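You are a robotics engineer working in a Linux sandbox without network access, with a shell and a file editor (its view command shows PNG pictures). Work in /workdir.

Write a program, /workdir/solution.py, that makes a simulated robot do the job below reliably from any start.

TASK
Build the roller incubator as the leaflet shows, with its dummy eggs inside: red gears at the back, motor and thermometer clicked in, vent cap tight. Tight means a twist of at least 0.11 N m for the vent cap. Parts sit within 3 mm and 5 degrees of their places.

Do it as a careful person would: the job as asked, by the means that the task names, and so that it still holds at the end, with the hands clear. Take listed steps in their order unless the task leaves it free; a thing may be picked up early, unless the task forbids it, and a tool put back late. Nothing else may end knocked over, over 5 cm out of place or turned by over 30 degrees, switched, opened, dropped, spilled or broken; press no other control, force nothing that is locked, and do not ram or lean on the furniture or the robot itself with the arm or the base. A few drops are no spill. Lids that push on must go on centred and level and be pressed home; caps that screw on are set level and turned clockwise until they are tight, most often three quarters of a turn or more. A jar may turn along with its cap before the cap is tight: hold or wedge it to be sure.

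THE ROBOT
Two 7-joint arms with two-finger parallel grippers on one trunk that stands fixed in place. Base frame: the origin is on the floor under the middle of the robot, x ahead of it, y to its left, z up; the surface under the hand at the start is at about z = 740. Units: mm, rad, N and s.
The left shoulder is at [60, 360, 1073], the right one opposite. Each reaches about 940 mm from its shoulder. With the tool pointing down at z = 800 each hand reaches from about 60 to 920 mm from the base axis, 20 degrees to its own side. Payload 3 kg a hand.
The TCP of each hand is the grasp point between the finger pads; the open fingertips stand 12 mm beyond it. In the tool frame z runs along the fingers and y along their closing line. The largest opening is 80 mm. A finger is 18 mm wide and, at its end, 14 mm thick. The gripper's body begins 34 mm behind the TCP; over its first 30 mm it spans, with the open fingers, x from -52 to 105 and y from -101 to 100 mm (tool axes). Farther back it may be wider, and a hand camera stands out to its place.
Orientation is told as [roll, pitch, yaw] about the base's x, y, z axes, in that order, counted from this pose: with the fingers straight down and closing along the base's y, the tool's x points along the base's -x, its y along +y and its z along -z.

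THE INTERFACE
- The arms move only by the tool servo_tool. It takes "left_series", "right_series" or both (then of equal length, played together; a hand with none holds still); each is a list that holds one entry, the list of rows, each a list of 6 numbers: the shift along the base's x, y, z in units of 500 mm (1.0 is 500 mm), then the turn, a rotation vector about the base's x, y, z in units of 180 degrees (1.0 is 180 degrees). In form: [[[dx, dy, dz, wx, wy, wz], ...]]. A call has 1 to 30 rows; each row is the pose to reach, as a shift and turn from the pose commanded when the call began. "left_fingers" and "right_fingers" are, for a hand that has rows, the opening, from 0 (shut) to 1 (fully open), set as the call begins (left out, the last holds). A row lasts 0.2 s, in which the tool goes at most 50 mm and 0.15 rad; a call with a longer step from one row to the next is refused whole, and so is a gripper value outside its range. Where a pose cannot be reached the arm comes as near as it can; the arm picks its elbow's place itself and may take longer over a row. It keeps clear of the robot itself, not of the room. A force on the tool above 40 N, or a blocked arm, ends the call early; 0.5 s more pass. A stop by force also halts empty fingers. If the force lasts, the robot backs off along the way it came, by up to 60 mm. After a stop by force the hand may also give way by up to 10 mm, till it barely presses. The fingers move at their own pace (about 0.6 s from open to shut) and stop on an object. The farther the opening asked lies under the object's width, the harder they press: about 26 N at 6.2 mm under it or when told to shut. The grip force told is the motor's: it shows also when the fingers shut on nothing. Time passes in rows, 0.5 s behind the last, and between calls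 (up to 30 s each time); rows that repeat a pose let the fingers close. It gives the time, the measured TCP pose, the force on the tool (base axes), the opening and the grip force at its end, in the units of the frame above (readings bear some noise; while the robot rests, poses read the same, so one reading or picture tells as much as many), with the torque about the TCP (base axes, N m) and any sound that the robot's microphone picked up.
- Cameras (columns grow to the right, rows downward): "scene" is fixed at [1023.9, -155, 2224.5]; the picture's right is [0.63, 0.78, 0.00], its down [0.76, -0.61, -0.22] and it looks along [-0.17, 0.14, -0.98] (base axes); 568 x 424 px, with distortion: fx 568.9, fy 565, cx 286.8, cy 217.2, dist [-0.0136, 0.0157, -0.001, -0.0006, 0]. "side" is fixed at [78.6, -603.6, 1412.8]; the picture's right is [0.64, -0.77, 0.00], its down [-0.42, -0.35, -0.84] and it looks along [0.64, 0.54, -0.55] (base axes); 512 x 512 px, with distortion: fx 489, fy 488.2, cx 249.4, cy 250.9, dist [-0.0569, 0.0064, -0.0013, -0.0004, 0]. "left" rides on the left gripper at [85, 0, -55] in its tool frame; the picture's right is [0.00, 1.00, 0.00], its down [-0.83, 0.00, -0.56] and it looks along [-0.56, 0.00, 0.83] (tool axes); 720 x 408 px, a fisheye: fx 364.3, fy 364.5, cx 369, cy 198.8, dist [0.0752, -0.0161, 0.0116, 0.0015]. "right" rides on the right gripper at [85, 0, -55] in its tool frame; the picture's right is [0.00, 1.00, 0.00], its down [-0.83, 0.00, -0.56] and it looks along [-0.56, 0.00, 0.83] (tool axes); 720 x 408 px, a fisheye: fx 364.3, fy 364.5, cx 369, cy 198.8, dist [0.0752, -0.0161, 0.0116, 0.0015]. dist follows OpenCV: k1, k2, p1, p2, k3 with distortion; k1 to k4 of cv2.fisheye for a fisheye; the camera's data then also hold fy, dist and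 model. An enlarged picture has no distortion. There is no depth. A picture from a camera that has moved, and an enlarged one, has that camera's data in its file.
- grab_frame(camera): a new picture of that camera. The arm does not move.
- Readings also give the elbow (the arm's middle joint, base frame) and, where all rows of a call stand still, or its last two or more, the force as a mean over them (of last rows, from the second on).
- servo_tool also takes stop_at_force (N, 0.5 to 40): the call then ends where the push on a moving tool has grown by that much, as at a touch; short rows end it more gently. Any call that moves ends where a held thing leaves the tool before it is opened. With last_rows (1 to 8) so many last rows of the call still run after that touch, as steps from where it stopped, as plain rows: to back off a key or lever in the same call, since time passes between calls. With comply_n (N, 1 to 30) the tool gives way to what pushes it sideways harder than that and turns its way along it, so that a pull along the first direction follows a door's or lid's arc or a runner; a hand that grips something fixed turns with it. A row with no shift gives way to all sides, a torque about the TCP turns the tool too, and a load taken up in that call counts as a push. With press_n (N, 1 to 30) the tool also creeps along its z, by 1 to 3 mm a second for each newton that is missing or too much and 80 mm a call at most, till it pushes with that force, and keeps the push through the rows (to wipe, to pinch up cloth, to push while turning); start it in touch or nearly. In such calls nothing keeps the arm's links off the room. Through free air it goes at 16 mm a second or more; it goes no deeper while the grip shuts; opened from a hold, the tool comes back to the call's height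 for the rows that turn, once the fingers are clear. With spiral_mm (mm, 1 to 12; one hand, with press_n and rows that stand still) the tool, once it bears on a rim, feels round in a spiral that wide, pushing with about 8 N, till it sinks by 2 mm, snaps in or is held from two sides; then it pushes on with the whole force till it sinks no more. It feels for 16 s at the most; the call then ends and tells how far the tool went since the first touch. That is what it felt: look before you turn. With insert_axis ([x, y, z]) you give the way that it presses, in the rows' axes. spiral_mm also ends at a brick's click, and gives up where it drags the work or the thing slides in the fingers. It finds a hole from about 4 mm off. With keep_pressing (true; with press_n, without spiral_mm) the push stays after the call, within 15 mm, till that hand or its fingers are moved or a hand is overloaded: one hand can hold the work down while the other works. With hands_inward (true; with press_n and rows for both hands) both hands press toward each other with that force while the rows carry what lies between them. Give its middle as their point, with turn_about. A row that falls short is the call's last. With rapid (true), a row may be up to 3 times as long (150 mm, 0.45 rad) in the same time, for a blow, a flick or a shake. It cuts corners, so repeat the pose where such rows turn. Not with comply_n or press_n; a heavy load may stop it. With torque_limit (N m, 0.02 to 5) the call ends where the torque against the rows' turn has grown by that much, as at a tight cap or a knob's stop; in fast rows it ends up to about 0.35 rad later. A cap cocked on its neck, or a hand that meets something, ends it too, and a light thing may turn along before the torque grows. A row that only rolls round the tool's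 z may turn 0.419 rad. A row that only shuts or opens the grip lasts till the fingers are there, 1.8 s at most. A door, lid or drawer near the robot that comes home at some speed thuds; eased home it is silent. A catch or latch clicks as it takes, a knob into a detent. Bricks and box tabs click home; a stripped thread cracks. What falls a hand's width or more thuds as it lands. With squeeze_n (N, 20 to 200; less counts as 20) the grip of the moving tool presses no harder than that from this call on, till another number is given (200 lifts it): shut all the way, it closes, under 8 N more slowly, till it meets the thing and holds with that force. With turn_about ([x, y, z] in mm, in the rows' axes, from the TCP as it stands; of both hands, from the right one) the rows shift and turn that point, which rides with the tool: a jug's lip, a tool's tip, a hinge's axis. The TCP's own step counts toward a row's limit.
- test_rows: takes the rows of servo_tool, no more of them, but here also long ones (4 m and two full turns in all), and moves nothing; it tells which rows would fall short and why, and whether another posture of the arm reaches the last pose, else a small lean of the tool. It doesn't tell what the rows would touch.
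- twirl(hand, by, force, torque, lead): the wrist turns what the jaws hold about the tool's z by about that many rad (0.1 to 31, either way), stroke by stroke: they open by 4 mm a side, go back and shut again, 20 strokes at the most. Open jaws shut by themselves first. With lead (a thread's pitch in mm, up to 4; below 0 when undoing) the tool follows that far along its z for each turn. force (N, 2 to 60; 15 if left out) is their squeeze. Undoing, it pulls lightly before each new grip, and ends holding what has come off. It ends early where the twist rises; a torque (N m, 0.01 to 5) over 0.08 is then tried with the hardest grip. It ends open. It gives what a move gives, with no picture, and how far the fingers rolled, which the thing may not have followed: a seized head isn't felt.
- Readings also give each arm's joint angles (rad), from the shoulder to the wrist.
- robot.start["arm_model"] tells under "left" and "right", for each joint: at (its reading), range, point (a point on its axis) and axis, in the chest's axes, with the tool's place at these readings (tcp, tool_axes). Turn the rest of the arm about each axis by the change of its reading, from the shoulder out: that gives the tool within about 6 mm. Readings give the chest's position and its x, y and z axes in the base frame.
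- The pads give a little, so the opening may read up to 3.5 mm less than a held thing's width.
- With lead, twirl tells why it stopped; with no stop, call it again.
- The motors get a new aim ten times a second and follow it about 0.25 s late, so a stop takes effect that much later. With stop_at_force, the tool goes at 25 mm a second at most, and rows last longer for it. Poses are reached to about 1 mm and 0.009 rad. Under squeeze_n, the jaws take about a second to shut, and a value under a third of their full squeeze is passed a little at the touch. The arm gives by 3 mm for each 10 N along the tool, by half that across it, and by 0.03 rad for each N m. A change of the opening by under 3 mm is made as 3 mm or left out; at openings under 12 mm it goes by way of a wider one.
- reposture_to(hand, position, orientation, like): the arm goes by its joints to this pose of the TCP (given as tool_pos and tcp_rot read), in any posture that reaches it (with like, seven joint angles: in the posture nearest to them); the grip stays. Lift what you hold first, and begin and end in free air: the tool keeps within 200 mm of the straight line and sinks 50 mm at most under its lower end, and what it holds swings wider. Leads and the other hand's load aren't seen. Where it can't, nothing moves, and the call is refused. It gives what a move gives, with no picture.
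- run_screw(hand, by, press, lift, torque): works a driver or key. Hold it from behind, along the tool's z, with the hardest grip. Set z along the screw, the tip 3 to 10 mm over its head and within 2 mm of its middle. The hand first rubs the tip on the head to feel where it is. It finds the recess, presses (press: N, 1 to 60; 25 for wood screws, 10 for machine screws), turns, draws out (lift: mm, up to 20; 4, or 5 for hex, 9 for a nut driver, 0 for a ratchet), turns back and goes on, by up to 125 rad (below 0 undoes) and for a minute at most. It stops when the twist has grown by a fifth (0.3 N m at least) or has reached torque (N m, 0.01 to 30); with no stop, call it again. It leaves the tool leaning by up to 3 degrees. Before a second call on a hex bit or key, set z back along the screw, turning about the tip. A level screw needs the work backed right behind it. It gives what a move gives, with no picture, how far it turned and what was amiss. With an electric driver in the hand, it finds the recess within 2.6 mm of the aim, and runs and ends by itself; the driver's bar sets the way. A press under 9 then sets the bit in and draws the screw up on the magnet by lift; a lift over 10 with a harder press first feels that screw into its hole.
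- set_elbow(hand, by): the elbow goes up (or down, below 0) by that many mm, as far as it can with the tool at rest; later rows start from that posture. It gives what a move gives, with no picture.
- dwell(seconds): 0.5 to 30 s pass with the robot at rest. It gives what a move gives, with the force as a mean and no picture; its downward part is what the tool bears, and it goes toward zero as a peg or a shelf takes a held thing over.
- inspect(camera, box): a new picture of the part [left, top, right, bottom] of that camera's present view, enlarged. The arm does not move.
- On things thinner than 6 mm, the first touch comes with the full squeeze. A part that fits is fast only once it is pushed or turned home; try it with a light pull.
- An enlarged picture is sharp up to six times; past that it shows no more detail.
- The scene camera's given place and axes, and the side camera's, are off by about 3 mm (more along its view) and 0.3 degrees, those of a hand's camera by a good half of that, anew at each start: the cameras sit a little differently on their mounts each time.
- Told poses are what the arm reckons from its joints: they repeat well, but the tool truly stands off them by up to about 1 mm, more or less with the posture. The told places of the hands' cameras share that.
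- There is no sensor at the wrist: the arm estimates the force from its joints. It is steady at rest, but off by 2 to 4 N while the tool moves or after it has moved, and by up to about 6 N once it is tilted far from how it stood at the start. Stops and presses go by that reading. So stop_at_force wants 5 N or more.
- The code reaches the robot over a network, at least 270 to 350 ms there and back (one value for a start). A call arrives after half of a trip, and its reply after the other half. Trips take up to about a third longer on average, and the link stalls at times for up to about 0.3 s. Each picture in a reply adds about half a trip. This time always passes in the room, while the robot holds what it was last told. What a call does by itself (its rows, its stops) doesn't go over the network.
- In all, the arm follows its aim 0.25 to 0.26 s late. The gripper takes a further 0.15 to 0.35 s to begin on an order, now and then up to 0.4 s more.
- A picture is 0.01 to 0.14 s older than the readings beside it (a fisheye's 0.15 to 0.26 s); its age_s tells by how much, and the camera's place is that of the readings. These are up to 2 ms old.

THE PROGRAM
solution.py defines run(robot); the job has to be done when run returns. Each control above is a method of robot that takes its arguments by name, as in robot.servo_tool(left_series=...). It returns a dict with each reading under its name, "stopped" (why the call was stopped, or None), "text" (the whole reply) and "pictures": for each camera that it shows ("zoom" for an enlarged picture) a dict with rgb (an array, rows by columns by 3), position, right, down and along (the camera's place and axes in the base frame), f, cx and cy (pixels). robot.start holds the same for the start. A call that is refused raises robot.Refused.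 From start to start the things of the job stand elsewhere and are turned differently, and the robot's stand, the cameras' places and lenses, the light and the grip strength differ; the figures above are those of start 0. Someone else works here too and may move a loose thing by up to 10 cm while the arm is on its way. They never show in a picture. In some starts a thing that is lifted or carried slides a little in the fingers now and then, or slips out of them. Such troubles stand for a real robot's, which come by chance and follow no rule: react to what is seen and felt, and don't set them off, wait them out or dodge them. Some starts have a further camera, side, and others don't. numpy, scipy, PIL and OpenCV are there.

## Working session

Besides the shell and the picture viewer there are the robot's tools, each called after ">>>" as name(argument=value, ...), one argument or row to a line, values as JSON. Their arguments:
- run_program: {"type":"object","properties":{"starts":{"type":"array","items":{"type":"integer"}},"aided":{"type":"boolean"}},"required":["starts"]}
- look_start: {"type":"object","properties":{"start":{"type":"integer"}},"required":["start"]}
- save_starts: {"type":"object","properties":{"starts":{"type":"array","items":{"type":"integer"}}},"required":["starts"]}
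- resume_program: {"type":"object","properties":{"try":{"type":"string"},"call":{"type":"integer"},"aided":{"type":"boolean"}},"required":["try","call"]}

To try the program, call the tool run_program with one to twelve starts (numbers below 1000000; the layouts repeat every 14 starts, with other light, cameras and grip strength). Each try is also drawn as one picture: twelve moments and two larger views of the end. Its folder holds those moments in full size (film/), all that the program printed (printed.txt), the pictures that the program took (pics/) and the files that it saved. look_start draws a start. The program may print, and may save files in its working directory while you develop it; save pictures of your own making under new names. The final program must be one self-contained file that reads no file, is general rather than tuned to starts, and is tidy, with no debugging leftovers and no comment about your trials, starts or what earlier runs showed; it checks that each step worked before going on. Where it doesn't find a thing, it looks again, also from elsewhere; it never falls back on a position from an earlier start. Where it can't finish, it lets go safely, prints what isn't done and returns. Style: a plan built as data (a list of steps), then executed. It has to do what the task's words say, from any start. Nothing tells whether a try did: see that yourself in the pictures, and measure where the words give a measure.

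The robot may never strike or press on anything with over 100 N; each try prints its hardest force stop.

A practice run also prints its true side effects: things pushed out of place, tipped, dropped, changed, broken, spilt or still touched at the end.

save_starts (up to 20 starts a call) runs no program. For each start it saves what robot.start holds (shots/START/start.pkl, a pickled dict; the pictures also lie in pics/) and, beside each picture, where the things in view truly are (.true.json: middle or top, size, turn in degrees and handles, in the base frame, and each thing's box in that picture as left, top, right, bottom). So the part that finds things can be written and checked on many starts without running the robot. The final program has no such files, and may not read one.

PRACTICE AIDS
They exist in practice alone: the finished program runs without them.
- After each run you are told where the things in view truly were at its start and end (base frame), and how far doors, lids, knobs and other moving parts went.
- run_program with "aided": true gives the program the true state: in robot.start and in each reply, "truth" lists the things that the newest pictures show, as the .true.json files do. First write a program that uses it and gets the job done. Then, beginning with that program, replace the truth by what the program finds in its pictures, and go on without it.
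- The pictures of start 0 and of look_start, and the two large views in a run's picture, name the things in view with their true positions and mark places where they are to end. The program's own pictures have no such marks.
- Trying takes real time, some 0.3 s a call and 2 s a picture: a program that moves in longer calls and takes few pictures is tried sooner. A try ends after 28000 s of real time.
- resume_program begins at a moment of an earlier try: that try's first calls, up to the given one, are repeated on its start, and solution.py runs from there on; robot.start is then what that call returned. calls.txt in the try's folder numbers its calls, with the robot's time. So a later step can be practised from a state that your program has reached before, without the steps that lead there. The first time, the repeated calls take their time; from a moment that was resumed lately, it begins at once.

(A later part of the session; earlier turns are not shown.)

```bash
cd /workdir; cut -c1-260 runs/007_start12/printed.txt | head -100; ls runs/007_start12 runs/007_start12/pics; cat runs/007_start12/calls.txt | cut -c1-200 | head -80
```

```text
move right [ 520 -400 1100] err [ 0.2 -0.5  0.1] [ 0.11 -0.   -0.11] F [0.8, 0.7, -1.5] w 80.0 None [-0.   -0.28 -0.08  2.3  -0.02  1.12 -0.07]
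move left [676.  242.5 899.8] err [-0.1  0.  -0.5] [-0.11  0.   -0.3 ] F [-0.8, -0.2, 1.3] w 80.0 None [ 0.01  0.45  0.12  1.94  0.44  0.76 -1.77]
move left [580.1 124.5 910.2] err [0.  0.8 0.9] [-0.09  0.11  0.45] F [-0.3, 0.0, 0.7] w 80.0 None [ 1.43  0.44 -0.89  2.46  0.36 -0.1   0.32]
move left [775.6 -16.1 923.1] err [-2.6  0.1 -0.4] [-0.12 -0.28 -0.09] F [0.1, 0.1, -1.5] w 80.0 None [ 0.44  1.25  0.17  0.44 -0.17  1.44 -0.27]
move left [672.6 -47.5 923.1] err [80.6 22.9 -0.4] [ -0.08   0.33 -34.72] F [0.7, 0.4, -0.2] w 80.0 None [ 0.5   1.43  0.09  0.12 -0.09  1.61 -0.1 ]
move left [700. 100. 900.] err [  53.5 -123.3   22.5] [ -0.08   0.33 -34.21] F [-0.7, -0.3, -0.2] w 80.0 None [ 0.5   1.43  0.09  0.11 -0.09  1.61 -0.09]
move left [700. 100. 900.] err [  53.4 -121.5   22.4] [ -0.05   0.44 -33.69] F [-0.5, 0.2, -1.2] w 80.0 None [ 0.5   1.44  0.09  0.1  -0.09  1.61 -0.08]
move left [700. 100. 900.] err [  53.4 -120.1   22. ] [ -0.29   0.87 -32.88] F [-0.8, -2.7, -0.3] w 80.0 None [ 0.49  1.43  0.09  0.11 -0.09  1.62 -0.07]
move left [700. 100. 900.] err [  53.7 -119.    22.1] [ -0.22   0.91 -32.37] F [-1.4, -0.6, 1.5] w 80.0 None [ 0.49  1.44  0.17  0.1  -0.16  1.62 -0.06]
move left [730.  60. 880.] err [ 24.1 -77.9  41.2] [  0.12   1.05 -31.51] F [-0.8, -0.9, -0.7] w 80.0 None [ 0.49  1.43  0.17  0.11 -0.16  1.62 -0.04]
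move left [730.  60. 880.] err [ 24.6 -76.3  39.9] [  0.1    1.   -30.99] F [0.1, 0.4, 0.3] w 80.0 None [ 0.48  1.44  0.22  0.11 -0.22  1.62 -0.04]
move left [730.  60. 880.] err [ 24.5 -74.3  38.6] [ 3.000e-02  1.010e+00 -3.002e+01] F [-0.6, 0.7, 0.6] w 80.0 None [ 0.48  1.44  0.22  0.09 -0.22  1.62 -0.02]
move left [730.  60. 880.] err [ 25.5 -72.6  38. ] [  0.11   1.11 -29.22] F [-0.5, -0.1, -0.4] w 80.0 None [ 0.48  1.44  0.3   0.1  -0.3   1.62 -0.01]
move left [730.  60. 870.] err [ 25.5 -71.6  47.3] [ 1.00e-02  1.67e+00 -2.87e+01] F [-0.5, -0.5, -0.7] w 80.0 None [ 0.47  1.43  0.3   0.12 -0.29  1.62  0.  ]
move left [730.  60. 870.] err [ 25.7 -71.1  45.2] [ -0.     1.67 -27.9 ] F [-1.4, -0.5, -1.2] w 80.0 None [ 0.46  1.44  0.39  0.11 -0.38  1.62  0.02]
move left [730.  60. 870.] err [ 26.4 -69.   44.2] [  0.52   1.66 -26.87] F [1.5, -0.2, -1.0] w 80.0 None [ 0.46  1.44  0.46  0.11 -0.46  1.63  0.04]
move left [730.5  60.5 870. ] err [ 26.2 -67.4  43.5] [  0.39   1.69 -26.18] F [1.0, -0.6, 1.6] w 80.0 None [ 0.46  1.45  0.52  0.1  -0.52  1.63  0.05]
move left [730.5  60.5 870. ] err [ 26.4 -66.3  42.2] [  0.39   1.75 -25.38] F [1.1, -0.4, 1.3] w 80.0 None [ 0.45  1.46  0.61  0.1  -0.6   1.63  0.06]
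move left [730.5  60.5 870. ] err [ 27.  -64.9  40.9] [  0.27   1.77 -24.4 ] F [-0.2, 0.2, 1.2] w 80.0 None [ 0.44  1.46  0.7   0.09 -0.69  1.64  0.08]
move left [859.5 374.5 940. ] err [ -99.4 -373.9  -29.3] [  3.66  16.5  -23.64] F [0.2, -1.8, 0.4] w 40.0 None [ 0.43  1.47  0.78  0.1  -0.77  1.64  0.08]
[{'name': 'water pan', 'centre': [672.0, 513.0, 750.0], 'size': [110.0, 56.0, 21.0], 'yaw': 38.0, 'tilt': 0, 'foot_top_z': [740.0, 761.0]}, {'name': 'wick pot', 'centre': [708.0, -460.0, 763.0], 'size': [38.0, 38.0, 46.0], 'yaw': 63.0, 'tilt': 0, 'foot_top_z':
move left [839.5 374.5 848. ] err [ -77.2 -370.1   62.8] [  3.61  16.62 -23.12] F [0.5, -0.3, 0.0] w 40.0 None [ 0.42  1.47  0.88  0.1  -0.87  1.64  0.08]
move left [839.5 374.5 848. ] err [ -74.8 -365.2   61.8] [  3.98  16.65 -22.79] F [0.3, -0.2, 1.3] w 0.0 None [ 0.41  1.47  0.97  0.11 -0.96  1.64  0.09]
time: 39.6
left_tool_pos: [764.7, 9.3, 909.8]
left_tcp_rot: [0.007, 0.035, -0.412]
left_force: [0.3, -0.2, 1.3]
left_torque: [0.07, -0.06, 0.0]
left_width: 0.0
left_grasp_force: 22.3
left_joint angles: [0.408, 1.471, 0.969, 0.11, -0.965, 1.644, 0.087]
left_elbow: [326.0, 171.0, 1057.9]
left hand out of reach, approached as far as the arm can: row 1 (row 1: joint 4 at its end (1 is at the shoulder); short by 38.0 mm and 0.052 rad)
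right_tool_pos: [519.8, -400.6, 1100.2]
right_tcp_rot: [0.0, 0.0, -0.002]
right_force: [1.6, -1.2, 0.2]
right_torque: [-0.06, 0.05, -0.15]
right_width: 80.0
right_grasp_force: 0.0
right_joint angles: [-0.002, -0.283, -0.079, 2.3, -0.024, 1.122, -0.066]
right_elbow: [51.1, -365.9, 1399.0]
left joints allow a turn about the tool's z of: [3.665, -1.92]
chest position: [-0.1, 0.0, 1072.9]
chest axes: [[1.0, 0.0, 0.0], [0.0, 1.0, 0.0], [0.0, 0.0, 1.0]]
move left [839.5 374.5 888. ] err [ -72.3 -360.9   21.4] [  3.79  16.69 -22.29] F [0.7, -0.3, 1.7] w 0.0 None [ 0.39  1.47  1.05  0.12 -1.04  1.65  0.09]
time: 41.3
left_tool_pos: [767.2, 13.6, 909.4]
left_tcp_rot: [0.005, 0.035, -0.403]
left_force: [0.7, -0.3, 1.7]
left_torque: [0.04, -0.01, 0.04]
left_width: 0.0
left_grasp_force: 22.6
left_joint angles: [0.394, 1.473, 1.047, 0.119, -1.042, 1.646, 0.094]
left_elbow: [327.0, 172.1, 1063.0]
left hand out of reach, approached as far as the arm can: row 1 (row 1: joint 4 at its end (1 is at the shoulder); short by 37.0 mm and 0.052 rad)
right_tool_pos: [519.8, -400.6, 1100.3]
right_tcp_rot: [0.0, 0.0, -0.002]
right_force: [1.6, -1.2, 0.2]
right_torque: [-0.03, 0.1, -0.13]
right_width: 80.0
right_grasp_force: 0.1
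right_joint angles: [-0.002, -0.283, -0.079, 2.3, -0.024, 1.122, -0.066]
right_elbow: [51.1, -365.9, 1399.0]
left joints allow a turn about the tool's z of: [3.665, -1.92]
chest position: [-0.2, 0.0, 1072.9]
chest axes: [[1.0, 0.0, 0.0001], [0.0, 1.0, 0.0], [-0.0001, 0.0, 1.0]]
[{'name': 'water pan', 'centre': [672.0, 513.0, 750.0], 'size': [110.0, 56.0, 21.0], 'yaw': 38.0, 'tilt': 0, 'foot_top_z': [740.0, 761.0]}, {'name': 'wick pot', 'centre': [708.0, -460.0, 763.0], 'size': [38.0, 38.0, 46.0], 'yaw': 63.0, 'tilt': 0, 'foot_top_z':
move left [839.5 374.5 844. ] err [ -70.2 -356.4   64.7] [  3.79  16.69 -22.29] F [0.6, -0.9, -0.3] w 0.0 None [ 0.39  1.48  1.13  0.12 -1.12  1.65  0.09]
time: 42.9
left_tool_pos: [769.3, 18.1, 908.7]
left_tcp_rot: [0.005, 0.035, -0.403]
left_force: [0.6, -0.9, -0.3]
left_torque: [0.06, -0.07, 0.04]
left_width: 0.0
left_grasp_force: 23.3
left_joint angles: [0.386, 1.478, 1.126, 0.119, -1.122, 1.648, 0.089]
left_elbow: [325.7, 171.0, 1067.0]
left hand out of reach, approached as far as the arm can: row 1 (row 1: joint 4 at its end (1 is at the shoulder); short by 37.0 mm and 0.052 rad)
right_tool_pos: [519.9, -400.5, 1100.2]
right_tcp_rot: [0.0, 0.0, -0.002]
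right_force: [1.8, -1.3, 0.2]
right_torque: [-0.01, 0.1, -0.14]
right_width: 80.0
right_grasp_force: 0.1
right_joint angles: [-0.002, -0.283, -0.079, 2.3, -0.024, 1.122, -0.066]
right_elbow: [51.1, -365.9, 1399.0]
left joints allow a turn about the tool's z of: [3.665, -1.92]
chest position: [-0.1, 0.0, 1072.9]
chest axes: [[1.0, 0.0, 0.0], [0.0, 1.0, 0.0], [0.0, 0.0, 1.0]]
move left [769.3  18.1 908.7] err [1.2 0.1 0. ] [  3.8   16.27 -21.3 ] F [0.5, -1.2, -0.5] w 40.0 None [ 0.39  1.48  1.19  0.11 -1.19  1.64  0.1 ]
move left [799.5 414.5 880. ] err [ -28.  -393.2   28.9] [  3.77  16.16 -21.31] F [0.6, -1.9, -0.6] w 40.0 None [ 0.39  1.49  1.19  0.1  -1.19  1.65  0.1 ]
move left [799.5 414.5 855. ] err [ -26.1 -390.3   52.7] [  3.78  16.27 -20.79] F [0.3, -0.5, 0.1] w 0.0 None [ 0.38  1.49  1.31  0.11 -1.31  1.65  0.11]
move left [799.5 414.5 835. ] err [ -24.4 -386.3   71.9] [  3.7   16.17 -20.79] F [0.5, -1.6, -0.5] w 0.0 None [ 0.38  1.5   1.3   0.1  -1.3   1.65  0.1 ]
time: 48.1
left_tool_pos: [775.1, 28.2, 906.9]
left_tcp_rot: [0.009, 0.026, -0.377]
left_force: [0.5, -1.6, -0.5]
left_torque: [0.08, 0.01, 0.09]
left_width: 0.0
left_grasp_force: 22.8
runs/007_start12:
c0.pkl
c0.png
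c1.pkl
c1.png
c2.pkl
c2.png
c3.pkl
c3.png
calls.txt
film
film.png
notch.pkl
notch.png
pics
printed.txt
rim.pkl
rim.png
ring.pkl
ring.png
sock.pkl
sock.png
solution.py

runs/007_start12/pics:
000_left.json
000_left.png
000_right.json
000_right.png
000_scene.json
000_scene.png
000_side.json
000_side.png
004_zoom.json
004_zoom.png
007_zoom.json
007_zoom.png
010_zoom.json
010_zoom.png
012_zoom.json
012_zoom.png
031_left.json
031_left.png
035_left.json
035_left.png
037_left.json
037_left.png
047_left.json
047_left.png
1 1.7 s servo_tool
2 5.8 s servo_tool
3 6.2 s inspect
4 11.1 s servo_tool
5 11.5 s inspect
6 17.1 s servo_tool
7 17.5 s inspect
8 19.1 s servo_tool
9 19.4 s inspect
10 20.7 s servo_tool
11 21.9 s servo_tool
12 22.9 s servo_tool
13 24.0 s servo_tool
14 25.1 s servo_tool
15 26.2 s servo_tool
16 27.3 s servo_tool
17 28.4 s servo_tool
18 29.4 s servo_tool
19 30.6 s servo_tool
20 31.6 s servo_tool
21 32.7 s servo_tool
22 33.7 s servo_tool
23 34.8 s servo_tool
24 36.4 s servo_tool
25 36.8 s grab_frame
26 38.0 s servo_tool
27 39.6 s servo_tool
28 40.0 s grab_frame
29 41.3 s servo_tool
30 41.6 s grab_frame
31 42.9 s servo_tool
32 44.4 s servo_tool
33 45.5 s servo_tool
34 47.1 s servo_tool
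35 48.1 s servo_tool
36 49.2 s servo_tool
37 50.7 s servo_tool
38 51.1 s grab_frame
39 51.7 s test_rows
```

```bash
cd /workdir; cat src/a_geom.py; cat src/b_cam.py
```

```text
import math
from collections import namedtuple

import cv2
import numpy as np
from scipy.spatial.transform import Rotation

X, Y, Z = np.eye(3)
DEG = math.pi / 180


# ---------------------------------------------------------------- poses (4 x 4 matrices, mm)

def unit(v):
    return v / (np.linalg.norm(v, axis=-1, keepdims=True) + 1e-12)


def dot(a, b):
    return (a * b).sum(-1)


def pose(at=(0, 0, 0), turn=(0, 0, 0)):
    """The pose with this origin and this rotation vector or matrix."""
    T = np.eye(4)
    turn = np.asarray(turn, float)
    T[:3, :3] = turn if turn.ndim == 2 else cv2.Rodrigues(turn)[0]
    T[:3, 3] = at
    return T


def inv(T):
    return np.linalg.inv(T)


def apply(T, points):
    return np.asarray(points, float) @ T[:3, :3].T + T[:3, 3]


def shifted(T, by):
    return pose(by) @ T


def rotvec(R):
    return Rotation.from_matrix(R[:3, :3]).as_rotvec()


def turned(T, turn, about=None):
    """T turned about a point (its own origin by default) in the base's axes."""
    about = T[:3, 3] if about is None else np.asarray(about, float)
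    return pose(about, turn) @ pose(-about) @ T


def gap(A, B):
    """Distance (mm) and angle (rad) between two poses."""
    return np.linalg.norm(A[:3, 3] - B[:3, 3]), np.linalg.norm(rotvec(A @ inv(B)))


def swing(a, b):
    """The shortest rotation vector that takes direction a to direction b."""
    n = np.cross(a, b)
    return unit(n) * math.atan2(np.linalg.norm(n), a @ b)


# ---------------------------------------------------------------- solids and shapes

class Solid:
    """A box, a tube along its own z, or an ellipsoid."""

    def __init__(self, kind, colour, frame, half, bore=0.0):
        self.kind, self.colour, self.bore = kind, colour, bore
        self.frame, self.back = frame, inv(frame)
        self.half = np.array(half, float)

    def distance(self, points):
        p, h = apply(self.back, points), self.half
        if self.kind == "ball":
            return (np.linalg.norm(p / h, axis=-1) - 1) * h.min()
        if self.kind == "box":
            q = np.abs(p) - h
        else:
            r = np.hypot(p[..., 0], p[..., 1])
            side = np.maximum(r - h[0], self.bore - r) if self.bore else r - h[0]
            q = np.stack([side, np.abs(p[..., 2]) - h[2]], -1)
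        return np.linalg.norm(np.maximum(q, 0), axis=-1) + np.minimum(q.max(-1), 0)

    def cast(self, eye, rays):
        """Depth (inf for a miss) and surface normal for each ray."""
        o, d, h = apply(self.back, eye), rays @ self.frame[:3, :3] + 1e-12, self.half
        lo, hi = (-np.sign(d) * h - o) / d, (np.sign(d) * h - o) / d

        def quadric(scale):
            a, b = dot(d * scale, d * scale), dot(o * scale, d * scale)
            disc = b * b - a * (dot(o * scale, o * scale) - 1)
            root = np.sqrt(np.maximum(disc, 0))
            return np.where(disc > 0, (-b - root) / a, np.inf), np.where(disc > 0, (root - b) / a, -np.inf)

        if self.kind == "box":
            near, far, normal = lo.max(1), hi.min(1), np.eye(3)[lo.argmax(1)]
        else:
            scale = 1 / h if self.kind == "ball" else np.array([1, 1, 0]) / h[0]
            near, far = quadric(scale)
            cap = (lo[:, 2] > near) & (self.kind == "tube")
            near, far = np.maximum(near, lo[:, 2]), np.minimum(far, hi[:, 2])
            if self.bore:
                a, b = quadric(np.array([1, 1, 0]) / self.bore)
                hollow = (a < near) & (near < b)
                near, cap = np.where(hollow, b, near), cap & ~hollow
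            normal = np.where(cap[:, None], Z, unit((o + d * np.minimum(near, 1e4)[:, None]) * scale ** 2))
        return np.where((near < far) & (near > 0), near, np.inf), normal @ self.frame[:3, :3].T

    def edges(self, eye, step):
        """Points and tangents along the creases and along the outline as seen from the eye."""
        o, h, out = apply(self.back, eye), self.half, []

        def line(mid, axis, half):
            n = max(1, round(2 * half / step))
            out.append((mid + np.outer((np.arange(n) + 0.5) / n * 2 - 1, axis * half), np.tile(axis, (n, 1))))

        def ring(mid, a, b):
            n = max(8, round(2 * math.pi * np.linalg.norm(a) / step))
            t = np.arange(n)[:, None] * 2 * math.pi / n
            out.append((mid + a * np.cos(t) + b * np.sin(t), unit(b * np.cos(t) - a * np.sin(t))))

        if self.kind == "box":
            for k in range(3):
                for signs in ((0, 1, 1), (0, 1, -1), (0, -1, 1), (0, -1, -1)):
                    line(np.roll(signs, k) * h, np.eye(3)[k], h[k])
        elif self.kind == "tube":
            for r in (h[0], self.bore)[:1 + (self.bore > 0)]:
                for end in (-h[2], h[2]):
                    ring(Z * end, X * r, Y * r)
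            spread = math.acos(min(1, h[0] / (math.hypot(*o[:2]) + 1e-9)))
            for a in math.atan2(o[1], o[0]) + np.array([-spread, spread]):
                line(np.array([math.cos(a), math.sin(a), 0]) * (h[0] + 0.01), Z, h[2])
        else:
            e = o / h
            a = unit(np.cross(e, [0.3, 0.5, 0.8])) * math.sqrt(max(1.002 - 1 / (e @ e), 0))
            ring(e / (e @ e) * h, a * h, np.cross(unit(e), a) * h)
        return apply(self.frame, np.vstack([p for p, _ in out])), np.vstack([t for _, t in out]) @ self.frame[:3, :3].T

    def skin(self, step):
        """Points spread over the outer surface."""
        h = self.half
        axes = [np.linspace(-1, 1, int(2 * v / step) + 2) for v in h]
        p = np.stack(np.meshgrid(*axes), -1).reshape(-1, 3)
        p = p[np.abs(p).max(1) > 0.999]
        if self.kind == "ball":
            p = unit(p)
        elif self.kind == "tube":
            p[:, :2] = unit(p[:, :2]) * np.abs(p[:, :2]).max(1, keepdims=True)
        return apply(self.frame, p * h)


def span(value):
    """Middle and half length of (low, high), or of a length centred on zero."""
    return (0.0, value / 2) if np.isscalar(value) else ((value[0] + value[1]) / 2, abs(value[1] - value[0]) / 2)


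def box(colour, x, y, z):
    mid, half = zip(span(x), span(y), span(z))
    return Solid("box", colour, pose(mid), half)


def tube(colour, across, along, at=(0, 0, 0), bore=0.0, axis=Z):
    mid, half = span(along)
    frame = pose(at + axis * mid, swing(Z, axis))
    return Solid("tube", colour, frame, (across / 2, across / 2, half), bore / 2)


def fence(colour, x, y, z, wall):
    """Four walls round the inner rectangle x by y."""
    (mx, hx), (my, hy) = span(x), span(y)
    walls = []
    for s in (-1, 1):
        walls.append(box(colour, (mx + s * hx, mx + s * (hx + wall)), (my - hy - wall, my + hy + wall), z))
        walls.append(box(colour, (mx - hx, mx + hx), (my + s * hy, my + s * (hy + wall)), z))
    return walls


def cast(bodies, eye, rays):
    """Depth, normal and colour name of what each ray meets first; bodies are (solids, pose)."""
    depth, normal = np.full(len(rays), np.inf), np.zeros((len(rays), 3))
    colour = np.full(len(rays), "", dtype="U8")
    for solids, T in bodies:
        o, d = apply(inv(T), eye), rays @ T[:3, :3]
        for solid in solids:
            to = solid.frame[:3, 3] - o
            near = np.flatnonzero(to @ to - (d @ to) ** 2 < solid.half @ solid.half)
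            if len(near):
                t, n = solid.cast(o, d[near])
                first = t < depth[near]
                hit = near[first]
                depth[hit], normal[hit], colour[hit] = t[first], n[first] @ T[:3, :3].T, solid.colour
    return depth, normal, colour


# ---------------------------------------------------------------- pictures

class Picture:
    """One picture with its camera's model; T is the camera's pose (x right, y down, z along)."""

    def __init__(self, data, fix=np.eye(4)):
        self.rgb = np.ascontiguousarray(data["rgb"])
        u, _, v = np.linalg.svd(np.array([data["right"], data["down"], data["along"]], float).T)
        self.told = pose(data["position"], u @ v)
        self.T = fix @ self.told
        self.focal = np.array([data["f"], data.get("fy", data["f"])], float)
        self.centre = np.array([data["cx"], data["cy"]], float)
        self.model, self.dist = data.get("model"), np.array(data.get("dist", [0.0] * 5), float)
        self.smooth = cv2.GaussianBlur(self.rgb.astype(np.float32), (0, 0), 1.0)
        self.hides = []

    @property
    def eye(self):
        return self.T[:3, 3]

    def project(self, points, T=None):
        q = apply(inv(self.T if T is None else T), points)
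        p, k = q[..., :2] / np.maximum(q[..., 2:], 1e-3), self.dist
        r2 = dot(p, p)[..., None]
        if self.model == "fisheye":
            t = np.arctan(np.sqrt(r2) + 1e-9)
            p = p / (np.sqrt(r2) + 1e-9) * t * np.polyval([*k[3::-1], 1], t * t)
        elif self.model:
            r2 = np.minimum(r2, 1.5)
            p = p * (np.polyval([k[4], k[1], k[0], 1], r2) + 2 * (p @ k[[3, 2]])[..., None]) + r2 * k[[3, 2]]
        return p * self.focal + self.centre

    def inside(self, uv, margin=2):
        return ((uv > margin) & (uv < np.array(self.rgb.shape[1::-1]) - 1 - margin)).all(-1)

    def sample(self, uv, image=None):
        flat = uv.reshape(-1, uv.shape[-2], 2).astype(np.float32)
        got = cv2.remap(self.smooth if image is None else image, flat, None, cv2.INTER_LINEAR,
                        borderMode=cv2.BORDER_REPLICATE)
        return got.reshape(*uv.shape[:-1], -1)


Outline = namedtuple("Outline", "points tangents sides")


def outline(picture, solids, T, step, others=()):
    """The edges of a shape that this picture should show, in the shape's own frame."""
    eye, bodies = picture.eye, [(solids, T), *others, *picture.hides]
    found = [s.edges(apply(inv(T), eye), step) for s in solids if s.colour != "clear"]
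    points, tangents = np.vstack([p for p, _ in found]), np.vstack([t for _, t in found])
    world = apply(T, points)
    keep = picture.inside(picture.project(world), 6)
    keep[keep] = cast(bodies, eye, unit(world[keep] - eye))[0] > np.linalg.norm(world[keep] - eye, axis=1) - 0.3
    points, tangents, world = points[keep], tangents[keep], world[keep]
    across = np.cross(unit(world - eye), tangents @ T[:3, :3].T)
    (d1, n1, c1), (d2, n2, c2) = [cast(bodies, eye, unit(world + unit(across) * s - eye)) for s in (-0.4, 0.4)]
    step_in_depth = np.abs(np.minimum(d1, 1e5) - np.minimum(d2, 1e5)) > 4
    real = ((c1 != c2) | (np.abs(dot(n1, n2)) < 0.8) | step_in_depth) & (np.linalg.norm(across, axis=1) > 0.3)
    real &= (c1 != "finger") & (c2 != "finger")
    return Outline(points[real], tangents[real], np.stack([c1, c2], 1)[real])


def edge_normals(picture, edges, T, camera=None):
    """Pixels of the edge points, and image normals that point from their first side to their second."""
    uv = picture.project(apply(T, edges.points), camera)
    along = unit(picture.project(apply(T, edges.points + edges.tangents * 0.1), camera) - uv)
    return uv, np.stack([-along[:, 1], along[:, 0]], 1)


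def edge_response(picture, uv, normal, reach):
    """Offsets along the normals, and how strong an edge peaks at each of them."""
    offsets = np.arange(-reach - 2, reach + 3, dtype=float)
    line = uv[:, None] + normal[:, None] * offsets[:, None]
    side = normal[:, None, ::-1] * [1, -1]
    profile = sum(picture.sample(line + side * k) for k in (-3, -1.5, 0, 1.5, 3)) / 5
    g = np.linalg.norm(profile[:, 2:] - profile[:, :-2], axis=-1) / (profile[:, 1:-1].mean(-1) + 50)
    a, b, c = g[:, :-2], g[:, 1:-1], g[:, 2:]
    peak = (b > a) & (b >= c)
    fine = np.where(peak, 0.5 * (a - c) / np.minimum(a - 2 * b + c, -1e-9), 0)
    return offsets[2:-2] + fine, peak * b ** 2 / (b ** 2 + 0.12 ** 2)


def fit_edges(pictures, solids, model, sigma, widths, step=3.0, others=()):
    """Fit parameters x, so that the shape's edges fall on the pictures' edges.

    model(x, picture) gives the poses of the shape and of the camera; sigma is the prior spread of x,
    widths the search widths (mm), from coarse to fine. Returns x and the share of edges that match.
    """
    x, sigma, share = np.zeros(len(sigma)), np.array(sigma, float), 0.0
    for width in widths:
        rows = []
        for picture in pictures:
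            T, picture.T = model(x, picture)
            edges = outline(picture, solids, T, step, others)
            if len(edges.points) < 5:
                continue
            uv, normal = edge_normals(picture, edges, T)
            scale = picture.focal[0] / np.linalg.norm(apply(T, edges.points) - picture.eye, axis=1)
            spread = np.maximum(width * scale, 0.8)[:, None]
            offsets, strength = edge_response(picture, uv, normal, int(min(3 * spread.max(), 70)) + 1)
            slopes = []
            for nudge in np.diag(sigma) * 0.01:
                moved, camera = model(x + nudge, picture)
                slopes.append(dot(picture.project(apply(moved, edges.points), camera) - uv, normal) * 100)
            rows.append((np.array(slopes).T, offsets, strength, spread))
        move = np.zeros(len(x))
        for _ in range(8):
            lhs, rhs, matched = np.eye(len(x)), -x / sigma, [[0.0]]
            for slopes, offsets, strength, spread in rows:
                w = strength * np.exp(-0.5 * ((offsets - (slopes @ move)[:, None]) / spread) ** 2)
                total = w.sum(1)
                weight = total / (total + 0.15) / spread[:, 0] ** 2
                lhs += slopes.T @ (slopes * weight[:, None])
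                rhs += slopes.T @ (weight * dot(w, offsets) / (total + 1e-9))
                matched.append(total / (total + 0.15))
            move, share = np.linalg.solve(lhs, rhs), float(np.concatenate(matched).mean())
        x = x + move * sigma
    return x, share
```

```bash
cd /workdir; cat dev/kin.py; cat dev/head.py; cat dev/measure.py; cat solution.py | tail -60
```

```text
import numpy as np
from scipy.spatial.transform import Rotation as Rot
def unit(v): return v/(np.linalg.norm(v,axis=-1,keepdims=True)+1e-12)
def dot(a,b): return (a*b).sum(-1)
def ang(a,b,n): return np.arctan2(dot(np.cross(a,b),n),dot(a,b))
class Kin:
    UP,FORE,OFF,WOFF,HAND=316.,384.,82.5,88.,207.
    def __init__(s,m,chest):
        s.m=m; s.S=np.array(m['point'][0])+chest; s.chest=np.array(chest); s.sg=m['axis'][0][2]; s.rng=np.array(m['range'])
    def fk(s,q):
        m=s.m; R=np.eye(3); t=np.zeros(3)
        for a,p,d in zip(m['axis'],m['point'],np.array(q)-m['at']):
            r=Rot.from_rotvec(unit(np.array(a))*d).as_matrix(); t=t+R@(p-r@p); R=R@r
        return R@m['tcp']+t+s.chest, R@np.array(m['tool_axes']).T
    def ik(s,P,R,q7):
        """P (N,3), R (N,3,3), q7 (M,) -> q (N,M,2,7), ok, elbow, wrist"""
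        x,y,z=[R[:,None,None,:,i] for i in range(3)]
        a=(s.sg*q7)[None,:,None,None]
        u=-x*np.cos(a)+y*np.sin(a)
        W=P[:,None,None]-s.HAND*z-s.WOFF*u
        v=W-s.S; d=np.linalg.norm(v,axis=-1); v=v/d[...,None]
        l1,l2=np.hypot(s.UP,s.OFF),np.hypot(s.FORE,s.OFF); b1,b2=np.arctan2(s.OFF,s.UP),np.arctan2(s.OFF,s.FORE)
        c=(d*d-l1*l1-l2*l2)/(2*l1*l2); ok=np.abs(c)<1
        q4=np.arccos(np.clip(c,-1,1))+b1+b2
        beta=np.arccos(np.clip((d*d+l2*l2-l1*l1)/(2*d*l2),-1,1))+b2
        vz,vu=dot(v,z),dot(v,u); c=np.cos(beta)/np.hypot(vz,vu); ok=ok&(np.abs(c)<=1)
        q6=np.arctan2(vu,vz)+np.arccos(np.clip(c,-1,1))*np.array([-1,1])
        f=z*np.cos(q6)[...,None]+u*np.sin(q6)[...,None]
        a4=unit(np.cross(v,f)); a6=np.cross(u,z)
        q5=s.sg*ang(a4,a6,f)
        n=np.cross(f,a4)
        E=W-s.FORE*f-s.OFF*n
        a3=f*np.cos(q4)[...,None]+n*np.sin(q4)[...,None]
        flip=np.where(a3[...,0]<0,-1,1)
        q1=np.arctan2(a3[...,1]*flip,a3[...,0]*flip); q2=np.arccos(np.clip(a3[...,2],-1,1))*flip
        a2=np.stack([-np.sin(q1),np.cos(q1),0*q1],-1)
        q3=s.sg*ang(a2,a4,a3)
        q=np.stack(np.broadcast_arrays(s.sg*q1,q2,q3,q4,q5,q6,q7[None,:,None]),-1)
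        return q,ok&np.ones(q.shape[:-1],bool),E,W+0*E
import numpy as np, cv2, pickle, json
from scipy.spatial.transform import Rotation as Rot
R0=np.diag([-1.,1,-1])
def rpy(r=0,p=0,y=0): return Rot.from_euler('xyz',[r,p,y],degrees=True).as_matrix()@R0
CAMP=np.array([85,0,-55.]); CAMA=np.array([-0.5628,0,0.8266])
class D:
    def __init__(s,robot):
        s.r=robot; s.st=dict(robot.start); s.n=0
    def pose(s,h):
        return np.array(s.st[h+'_tool_pos']),Rot.from_euler('xyz',s.st[h+'_tcp_rot']).as_matrix()@R0
    def rows(s,h,pos,R,step=45,astep=0.13):
        p0,r0=s.pose(h)
        d=np.array(pos)-p0; w=Rot.from_matrix(R@r0.T).as_rotvec()
        n=int(max(np.linalg.norm(d)/step,np.linalg.norm(w)/astep))+1
        return [list(d*(i+1)/n/500)+list(w*(i+1)/n/np.pi) for i in range(n)]
    def move(s,h,pos,R,step=45,hold=1,**kw):
        rows=s.rows(h,pos,R,step); rows+=[rows[-1]]*hold
        r=s.r.servo_tool(**{h+'_series':[rows[:30]]},**kw); s.st=r
        p,Rn=s.pose(h)
        print('move',h,np.round(pos,1),'err',np.round(p-pos,1),np.round(np.degrees(Rot.from_matrix(Rn@R.T).as_rotvec()),2),'F',r[h+'_force'],'w',r[h+'_width'],r['stopped'],np.round(r[h+'_joint angles'],2))
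        return r
    def view(s,h,target,dist,R):
        c=np.array(target)-R@CAMA*dist
        s.move(h,c-R@CAMP,R)
    def save(s,name,p,h=None):
        cv2.imwrite(name+'.png',p['rgb'][:,:,::-1])
        p=dict(p)
        if h: p['tool']=s.pose(h); p['hand']=h; p['q']=s.st[h+'_joint angles']; p['width']=s.st[h+'_width']
        pickle.dump(p,open(name+'.pkl','wb'))
    def zoom(s,h,name,size=400,c=(369,204)):
        r=s.r.inspect(camera=h,box=[c[0]-size/2,c[1]-size/2,c[0]+size/2,c[1]+size/2]); s.save(name,r['pictures']['zoom'],h); return r
    def grab(s,h,name):
        r=s.r.grab_frame(camera=h); s.save(name,r['pictures'][h],h if h in('left','right') else None); return r
def split(R,h):
    z=R[:,2]; ax=np.cross([0,0,-1.],z); n=np.linalg.norm(ax); t=ax/(n+1e-12)*np.arctan2(n,-z[2])
    Y=Rot.from_rotvec(-t).as_matrix()@R@R0.T; y=np.arctan2(Y[1,0],Y[0,0])
    mid=-1.0 if h=='left' else 1.0
    return t,(y-mid+np.pi)%(2*np.pi)-np.pi+mid
def rows2(s,h,pos,R,step=45,astep=0.13):
    p0,r0=s.pose(h); t0,y0=split(r0,h); t1,y1=split(R,h); d=np.array(pos)-p0
    n=int(max(np.linalg.norm(d)/step,(np.linalg.norm(t1-t0)+abs(y1-y0))/astep))+1
    out=[]
    for i in range(n):
        f=(i+1)/n; r=Rot.from_rotvec(t0+(t1-t0)*f).as_matrix()@Rot.from_rotvec([0,0,y0+(y1-y0)*f]).as_matrix()@R0
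        out.append(list(d*f/500)+list(Rot.from_matrix(r@r0.T).as_rotvec()/np.pi))
    return out
D.rows=rows2
import sys,pickle,numpy as np,cv2
exec(open('/workdir/src/a_geom.py').read()+open('/workdir/src/b_cam.py').read())
np.set_printoptions(precision=2,suppress=True,linewidth=200)
def fingers(w):
    out=[]
    for s in(-1,1):
        out+=[box('finger',22,(s*(w/2-1),s*(w/2+16)),(-8,14)),box('finger',24,(s*(w/2+5),s*(w/2+28)),(-36,-6))]
    return out
def load(f):
    d=pickle.load(open(f,'rb')); p=Picture(d); p.tool=pose(d['tool'][0],d['tool'][1]); p.hand=d['hand']; p.hides=[(fingers(d['width']),p.tool)]; p.name=f.split('/')[-1][:-4]; return p
def mount(p,x):
    c=p.tool@pose([85,0,-55.])
    return c@pose(x[:3],x[3:6])@inv(c)@p.told
def draw(p,solids,T,step=2,col=(255,0,255),im=None,k=1):
    if im is None: im=cv2.resize(p.rgb[:,:,::-1],None,fx=k,fy=k,interpolation=cv2.INTER_CUBIC)
    e=outline(p,solids,T,step)
    for u,v in p.project(apply(T,e.points)): cv2.circle(im,(int(((u+.5)*k-.5)*16),int(((v+.5)*k-.5)*16)),12,col,-1,cv2.LINE_AA,4)
    return im
def fitdims(pics,build,dims,free,T0,posefree,mounts,mountfree,widths=(2,1.5,1,.7,.5,.35,.3),step=2.0,sig=2.0):
    names=[k for k in dims if k in free] if free is not None else list(dims)
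    hands=list(mounts)
    sigma=np.r_[[sig]*len(names),posefree,np.tile(np.r_[[2.]*3,[.004]*3]*(1 if mountfree else 1e-4),len(hands))]
    x=np.zeros(len(sigma)); n=len(names)
    def model(x,p):
        d=dict(dims); d.update({k:dims[k]+x[i] for i,k in enumerate(names)})
        j=n+6+6*hands.index(p.hand)
        return build(**d),T0@pose(x[n:n+3],x[n+3:n+6]),mount(p,mounts[p.hand]+x[j:j+6])
    for width in widths:
        rows=[]
        for p in pics:
            S,T,p.T=model(x,p); e=outline(p,S,T,step)
            eye=apply(inv(T),p.eye)
            allp=lambda S:np.vstack([s.edges(eye,step)[0] for s in S if s.colour!='clear'])
            A=allp(S); from scipy.spatial import cKDTree
            idx=cKDTree(A).query(e.points)[1]
            uv,nr=edge_normals(p,e,T); sc=p.focal[0]/np.linalg.norm(apply(T,e.points)-p.eye,axis=1); sp=np.maximum(width*sc,.7)[:,None]
            off,st=edge_response(p,uv,nr,int(3*sp.max())+1)
            J=[]
            for i,nu in enumerate(np.diag(sigma)*1e-4):
                S2,T2,C=model(x+nu,p); B=allp(S2) if i<n else A
                if len(B)!=len(A):
                    nu=-nu; S2,T2,C=model(x+nu,p); B=allp(S2)
                    if len(B)!=len(A): J.append(uv[:,0]*0); continue
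                J.append(dot(p.project(apply(T2,B[idx]),C)-uv,nr)*1e4*np.sign(nu[i]))
            rows.append((np.array(J).T,off,st,sp))
        mv=np.zeros(len(x))
        for _ in range(8):
            L=np.eye(len(x)); r=-x/sigma; m=[]
            for J,off,st,sp in rows:
                w=st*np.exp(-.5*((off-(J@mv)[:,None])/sp)**2); t=w.sum(1); wt=t/(t+.15)/sp[:,0]**2
                L+=J.T@(J*wt[:,None]); r+=J.T@(wt*dot(w,off)/(t+1e-9)); m.append((t/(t+.15)).mean())
            mv=np.linalg.solve(L,r)
        x=x+mv*sigma
    sd=np.sqrt(np.diag(np.linalg.inv(L)))*sigma
    print('match',np.array(m))
    print(', '.join(f'{k}={dims[k]+x[i]:.2f}({sd[i]:.2f})' for i,k in enumerate(names)))
    S,T,_=model(x,pics[0]); print('pose',T[:3,3],rotvec(T)/DEG)
    M={h:mounts[h]+x[n+6+6*i:n+12+6*i] for i,h in enumerate(hands)}
    if mountfree:
        for h in M: print(h,M[h][:3],M[h][3:]/DEG)
    for p in pics: p.T=model(x,p)[2]
    return S,T,M
def sheet(ims,cols,out):
    ims=list(ims)
    while len(ims)%cols: ims.append(ims[0]*0)
    cv2.imwrite(out,np.vstack([np.hstack(ims[i:i+cols]) for i in range(0,len(ims),cols)]))
    def move(s,h,pos,R,step=45,hold=1,**kw):
        rows=s.rows(h,pos,R,step); rows+=[rows[-1]]*hold
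        r=s.r.servo_tool(**{h+'_series':[rows[:30]]},**kw); s.st=r
        p,Rn=s.pose(h)
        print('move',h,np.round(pos,1),'err',np.round(p-pos,1),np.round(np.degrees(Rot.from_matrix(Rn@R.T).as_rotvec()),2),'F',r[h+'_force'],'w',r[h+'_width'],r['stopped'],np.round(r[h+'_joint angles'],2))
        return r
    def view(s,h,target,dist,R):
        c=np.array(target)-R@CAMA*dist
        s.move(h,c-R@CAMP,R)
    def save(s,name,p,h=None):
        cv2.imwrite(name+'.png',p['rgb'][:,:,::-1])
        p=dict(p)
        if h: p['tool']=s.pose(h); p['hand']=h; p['q']=s.st[h+'_joint angles']; p['width']=s.st[h+'_width']
        pickle.dump(p,open(name+'.pkl','wb'))
    def zoom(s,h,name,size=400,c=(369,204)):
        r=s.r.inspect(camera=h,box=[c[0]-size/2,c[1]-size/2,c[0]+size/2,c[1]+size/2]); s.save(name,r['pictures']['zoom'],h); return r
    def grab(s,h,name):
        r=s.r.grab_frame(camera=h); s.save(name,r['pictures'][h],h if h in('left','right') else None); return r
def split(R,h):
    z=R[:,2]; ax=np.cross([0,0,-1.],z); n=np.linalg.norm(ax); t=ax/(n+1e-12)*np.arctan2(n,-z[2])
    Y=Rot.from_rotvec(-t).as_matrix()@R@R0.T; y=np.arctan2(Y[1,0],Y[0,0])
    mid=-1.0 if h=='left' else 1.0
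    return t,(y-mid+np.pi)%(2*np.pi)-np.pi+mid
def rows2(s,h,pos,R,step=45,astep=0.13):
    p0,r0=s.pose(h); t0,y0=split(r0,h); t1,y1=split(R,h); d=np.array(pos)-p0
    n=int(max(np.linalg.norm(d)/step,(np.linalg.norm(t1-t0)+abs(y1-y0))/astep))+1
    out=[]
    for i in range(n):
        f=(i+1)/n; r=Rot.from_rotvec(t0+(t1-t0)*f).as_matrix()@Rot.from_rotvec([0,0,y0+(y1-y0)*f]).as_matrix()@R0
        out.append(list(d*f/500)+list(Rot.from_matrix(r@r0.T).as_rotvec()/np.pi))
    return out
D.rows=rows2
def run(robot):
    d=D(robot)
    B=np.array([762,44.5,740])
    d.move('right',[520,-400,1100],rpy())
    for n,T,size,R in [('rim',[-86,110,48],80,rpy(0,-20,-90)),('notch',[-68,80,85],90,rpy(0,-35,0)),('sock',[45,-92,48],110,rpy(0,0,-45)),('ring',[-45,-92,48],110,rpy(0,0,0))]:
        d.view('left',B+T,230,R); d.zoom('left',n,size)
    P=np.array([700,100,900.]); R=rpy()
    for i in range(4): d.move('left',P,R)
    P=P+[30,-40,-20]
    for i in range(4): d.move('left',P,R)
    P=P+[0,0,-10]
    for i in range(3): d.move('left',P,R,hold=3)
    P=P+[0.5,0.5,0]
    for i in range(3): d.move('left',P,R)
    # cover: weight, off-centre grip, dragging
    C=np.array([859.5,374.5,740]); R=rpy(0,-15,-0.6)
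    d.move('left',C+[0,0,200],R,left_fingers=0.5); print(d.grab('left','c0')['truth'])
    d.move('left',C+[-20,0,108],R)
    r=d.move('left',C+[-20,0,108],R,left_fingers=0,hold=3); print(r['text']); d.grab('left','c1')
    r=d.move('left',C+[-20,0,148],R,hold=4); print(r['text']); print(d.grab('left','c2')['truth'])
    r=d.move('left',C+[-20,0,104],R,stop_at_force=8); print(r['text'])
    d.move('left',d.pose('left')[0],R,left_fingers=.5,hold=3)
    d.move('left',C+[-60,40,140],R)
    d.move('left',C+[-60,40,115],R,left_fingers=0)
    r=d.move('left',C+[-60,40,95],R,stop_at_force=6); print(r['text'])
    r=d.move('left',d.pose('left')[0]+[-40,0,0],R,step=5,press_n=10); print(r['text'])
    d.move('left',C+[-60,40,180],R,left_fingers=1); print(d.grab('left','c3')['truth'])
    print(robot.test_rows(left_series=[d.rows('left',[950,484,850],rpy(0,-40,0))]))
```

```bash
cd /workdir; python3 dev/sheet.py /tmp/s.png 2 700 runs/007_start12/rim.png runs/007_start12/notch.png runs/007_start12/sock.png runs/007_start12/ring.png; cat dev/sheet.py; ls dev src runs shots/0 shots/0/pics
```

```text
import sys,cv2,numpy as np
out=sys.argv[1]; cols=int(sys.argv[2]); size=int(sys.argv[3]); fs=sys.argv[4:]
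I=[]
for f in fs:
    i=cv2.imread(f); s=size/max(i.shape[:2]); i=cv2.resize(i,None,fx=s,fy=s,interpolation=cv2.INTER_AREA if s<1 else cv2.INTER_CUBIC)
    cv2.putText(i,f.split('/')[-1][:-4],(4,16),0,0.55,(0,255,255),1); I.append(i)
H=max(i.shape[0] for i in I); W=max(i.shape[1] for i in I)
I=[np.pad(i,((0,H-i.shape[0]),(0,W-i.shape[1]),(0,0))) for i in I]
while len(I)%cols: I.append(I[0]*0)
cv2.imwrite(out,np.vstack([np.hstack(I[i:i+cols]) for i in range(0,len(I),cols)]))
dev:
camlib.py
head.py
kin.py
measure.py
mount12.pkl
sheet.py

runs:
002_start12
003_start12
004_start12
005_start12
006_start12
007_start12

shots/0:
pics
start.pkl

shots/0/pics:
000_left.json
000_left.png
000_left.true.json
000_right.json
000_right.png
000_right.true.json
000_scene.json
000_scene.png
000_scene.true.json
000_side.json
000_side.png
000_side.true.json

src:
a_geom.py
b_cam.py
```

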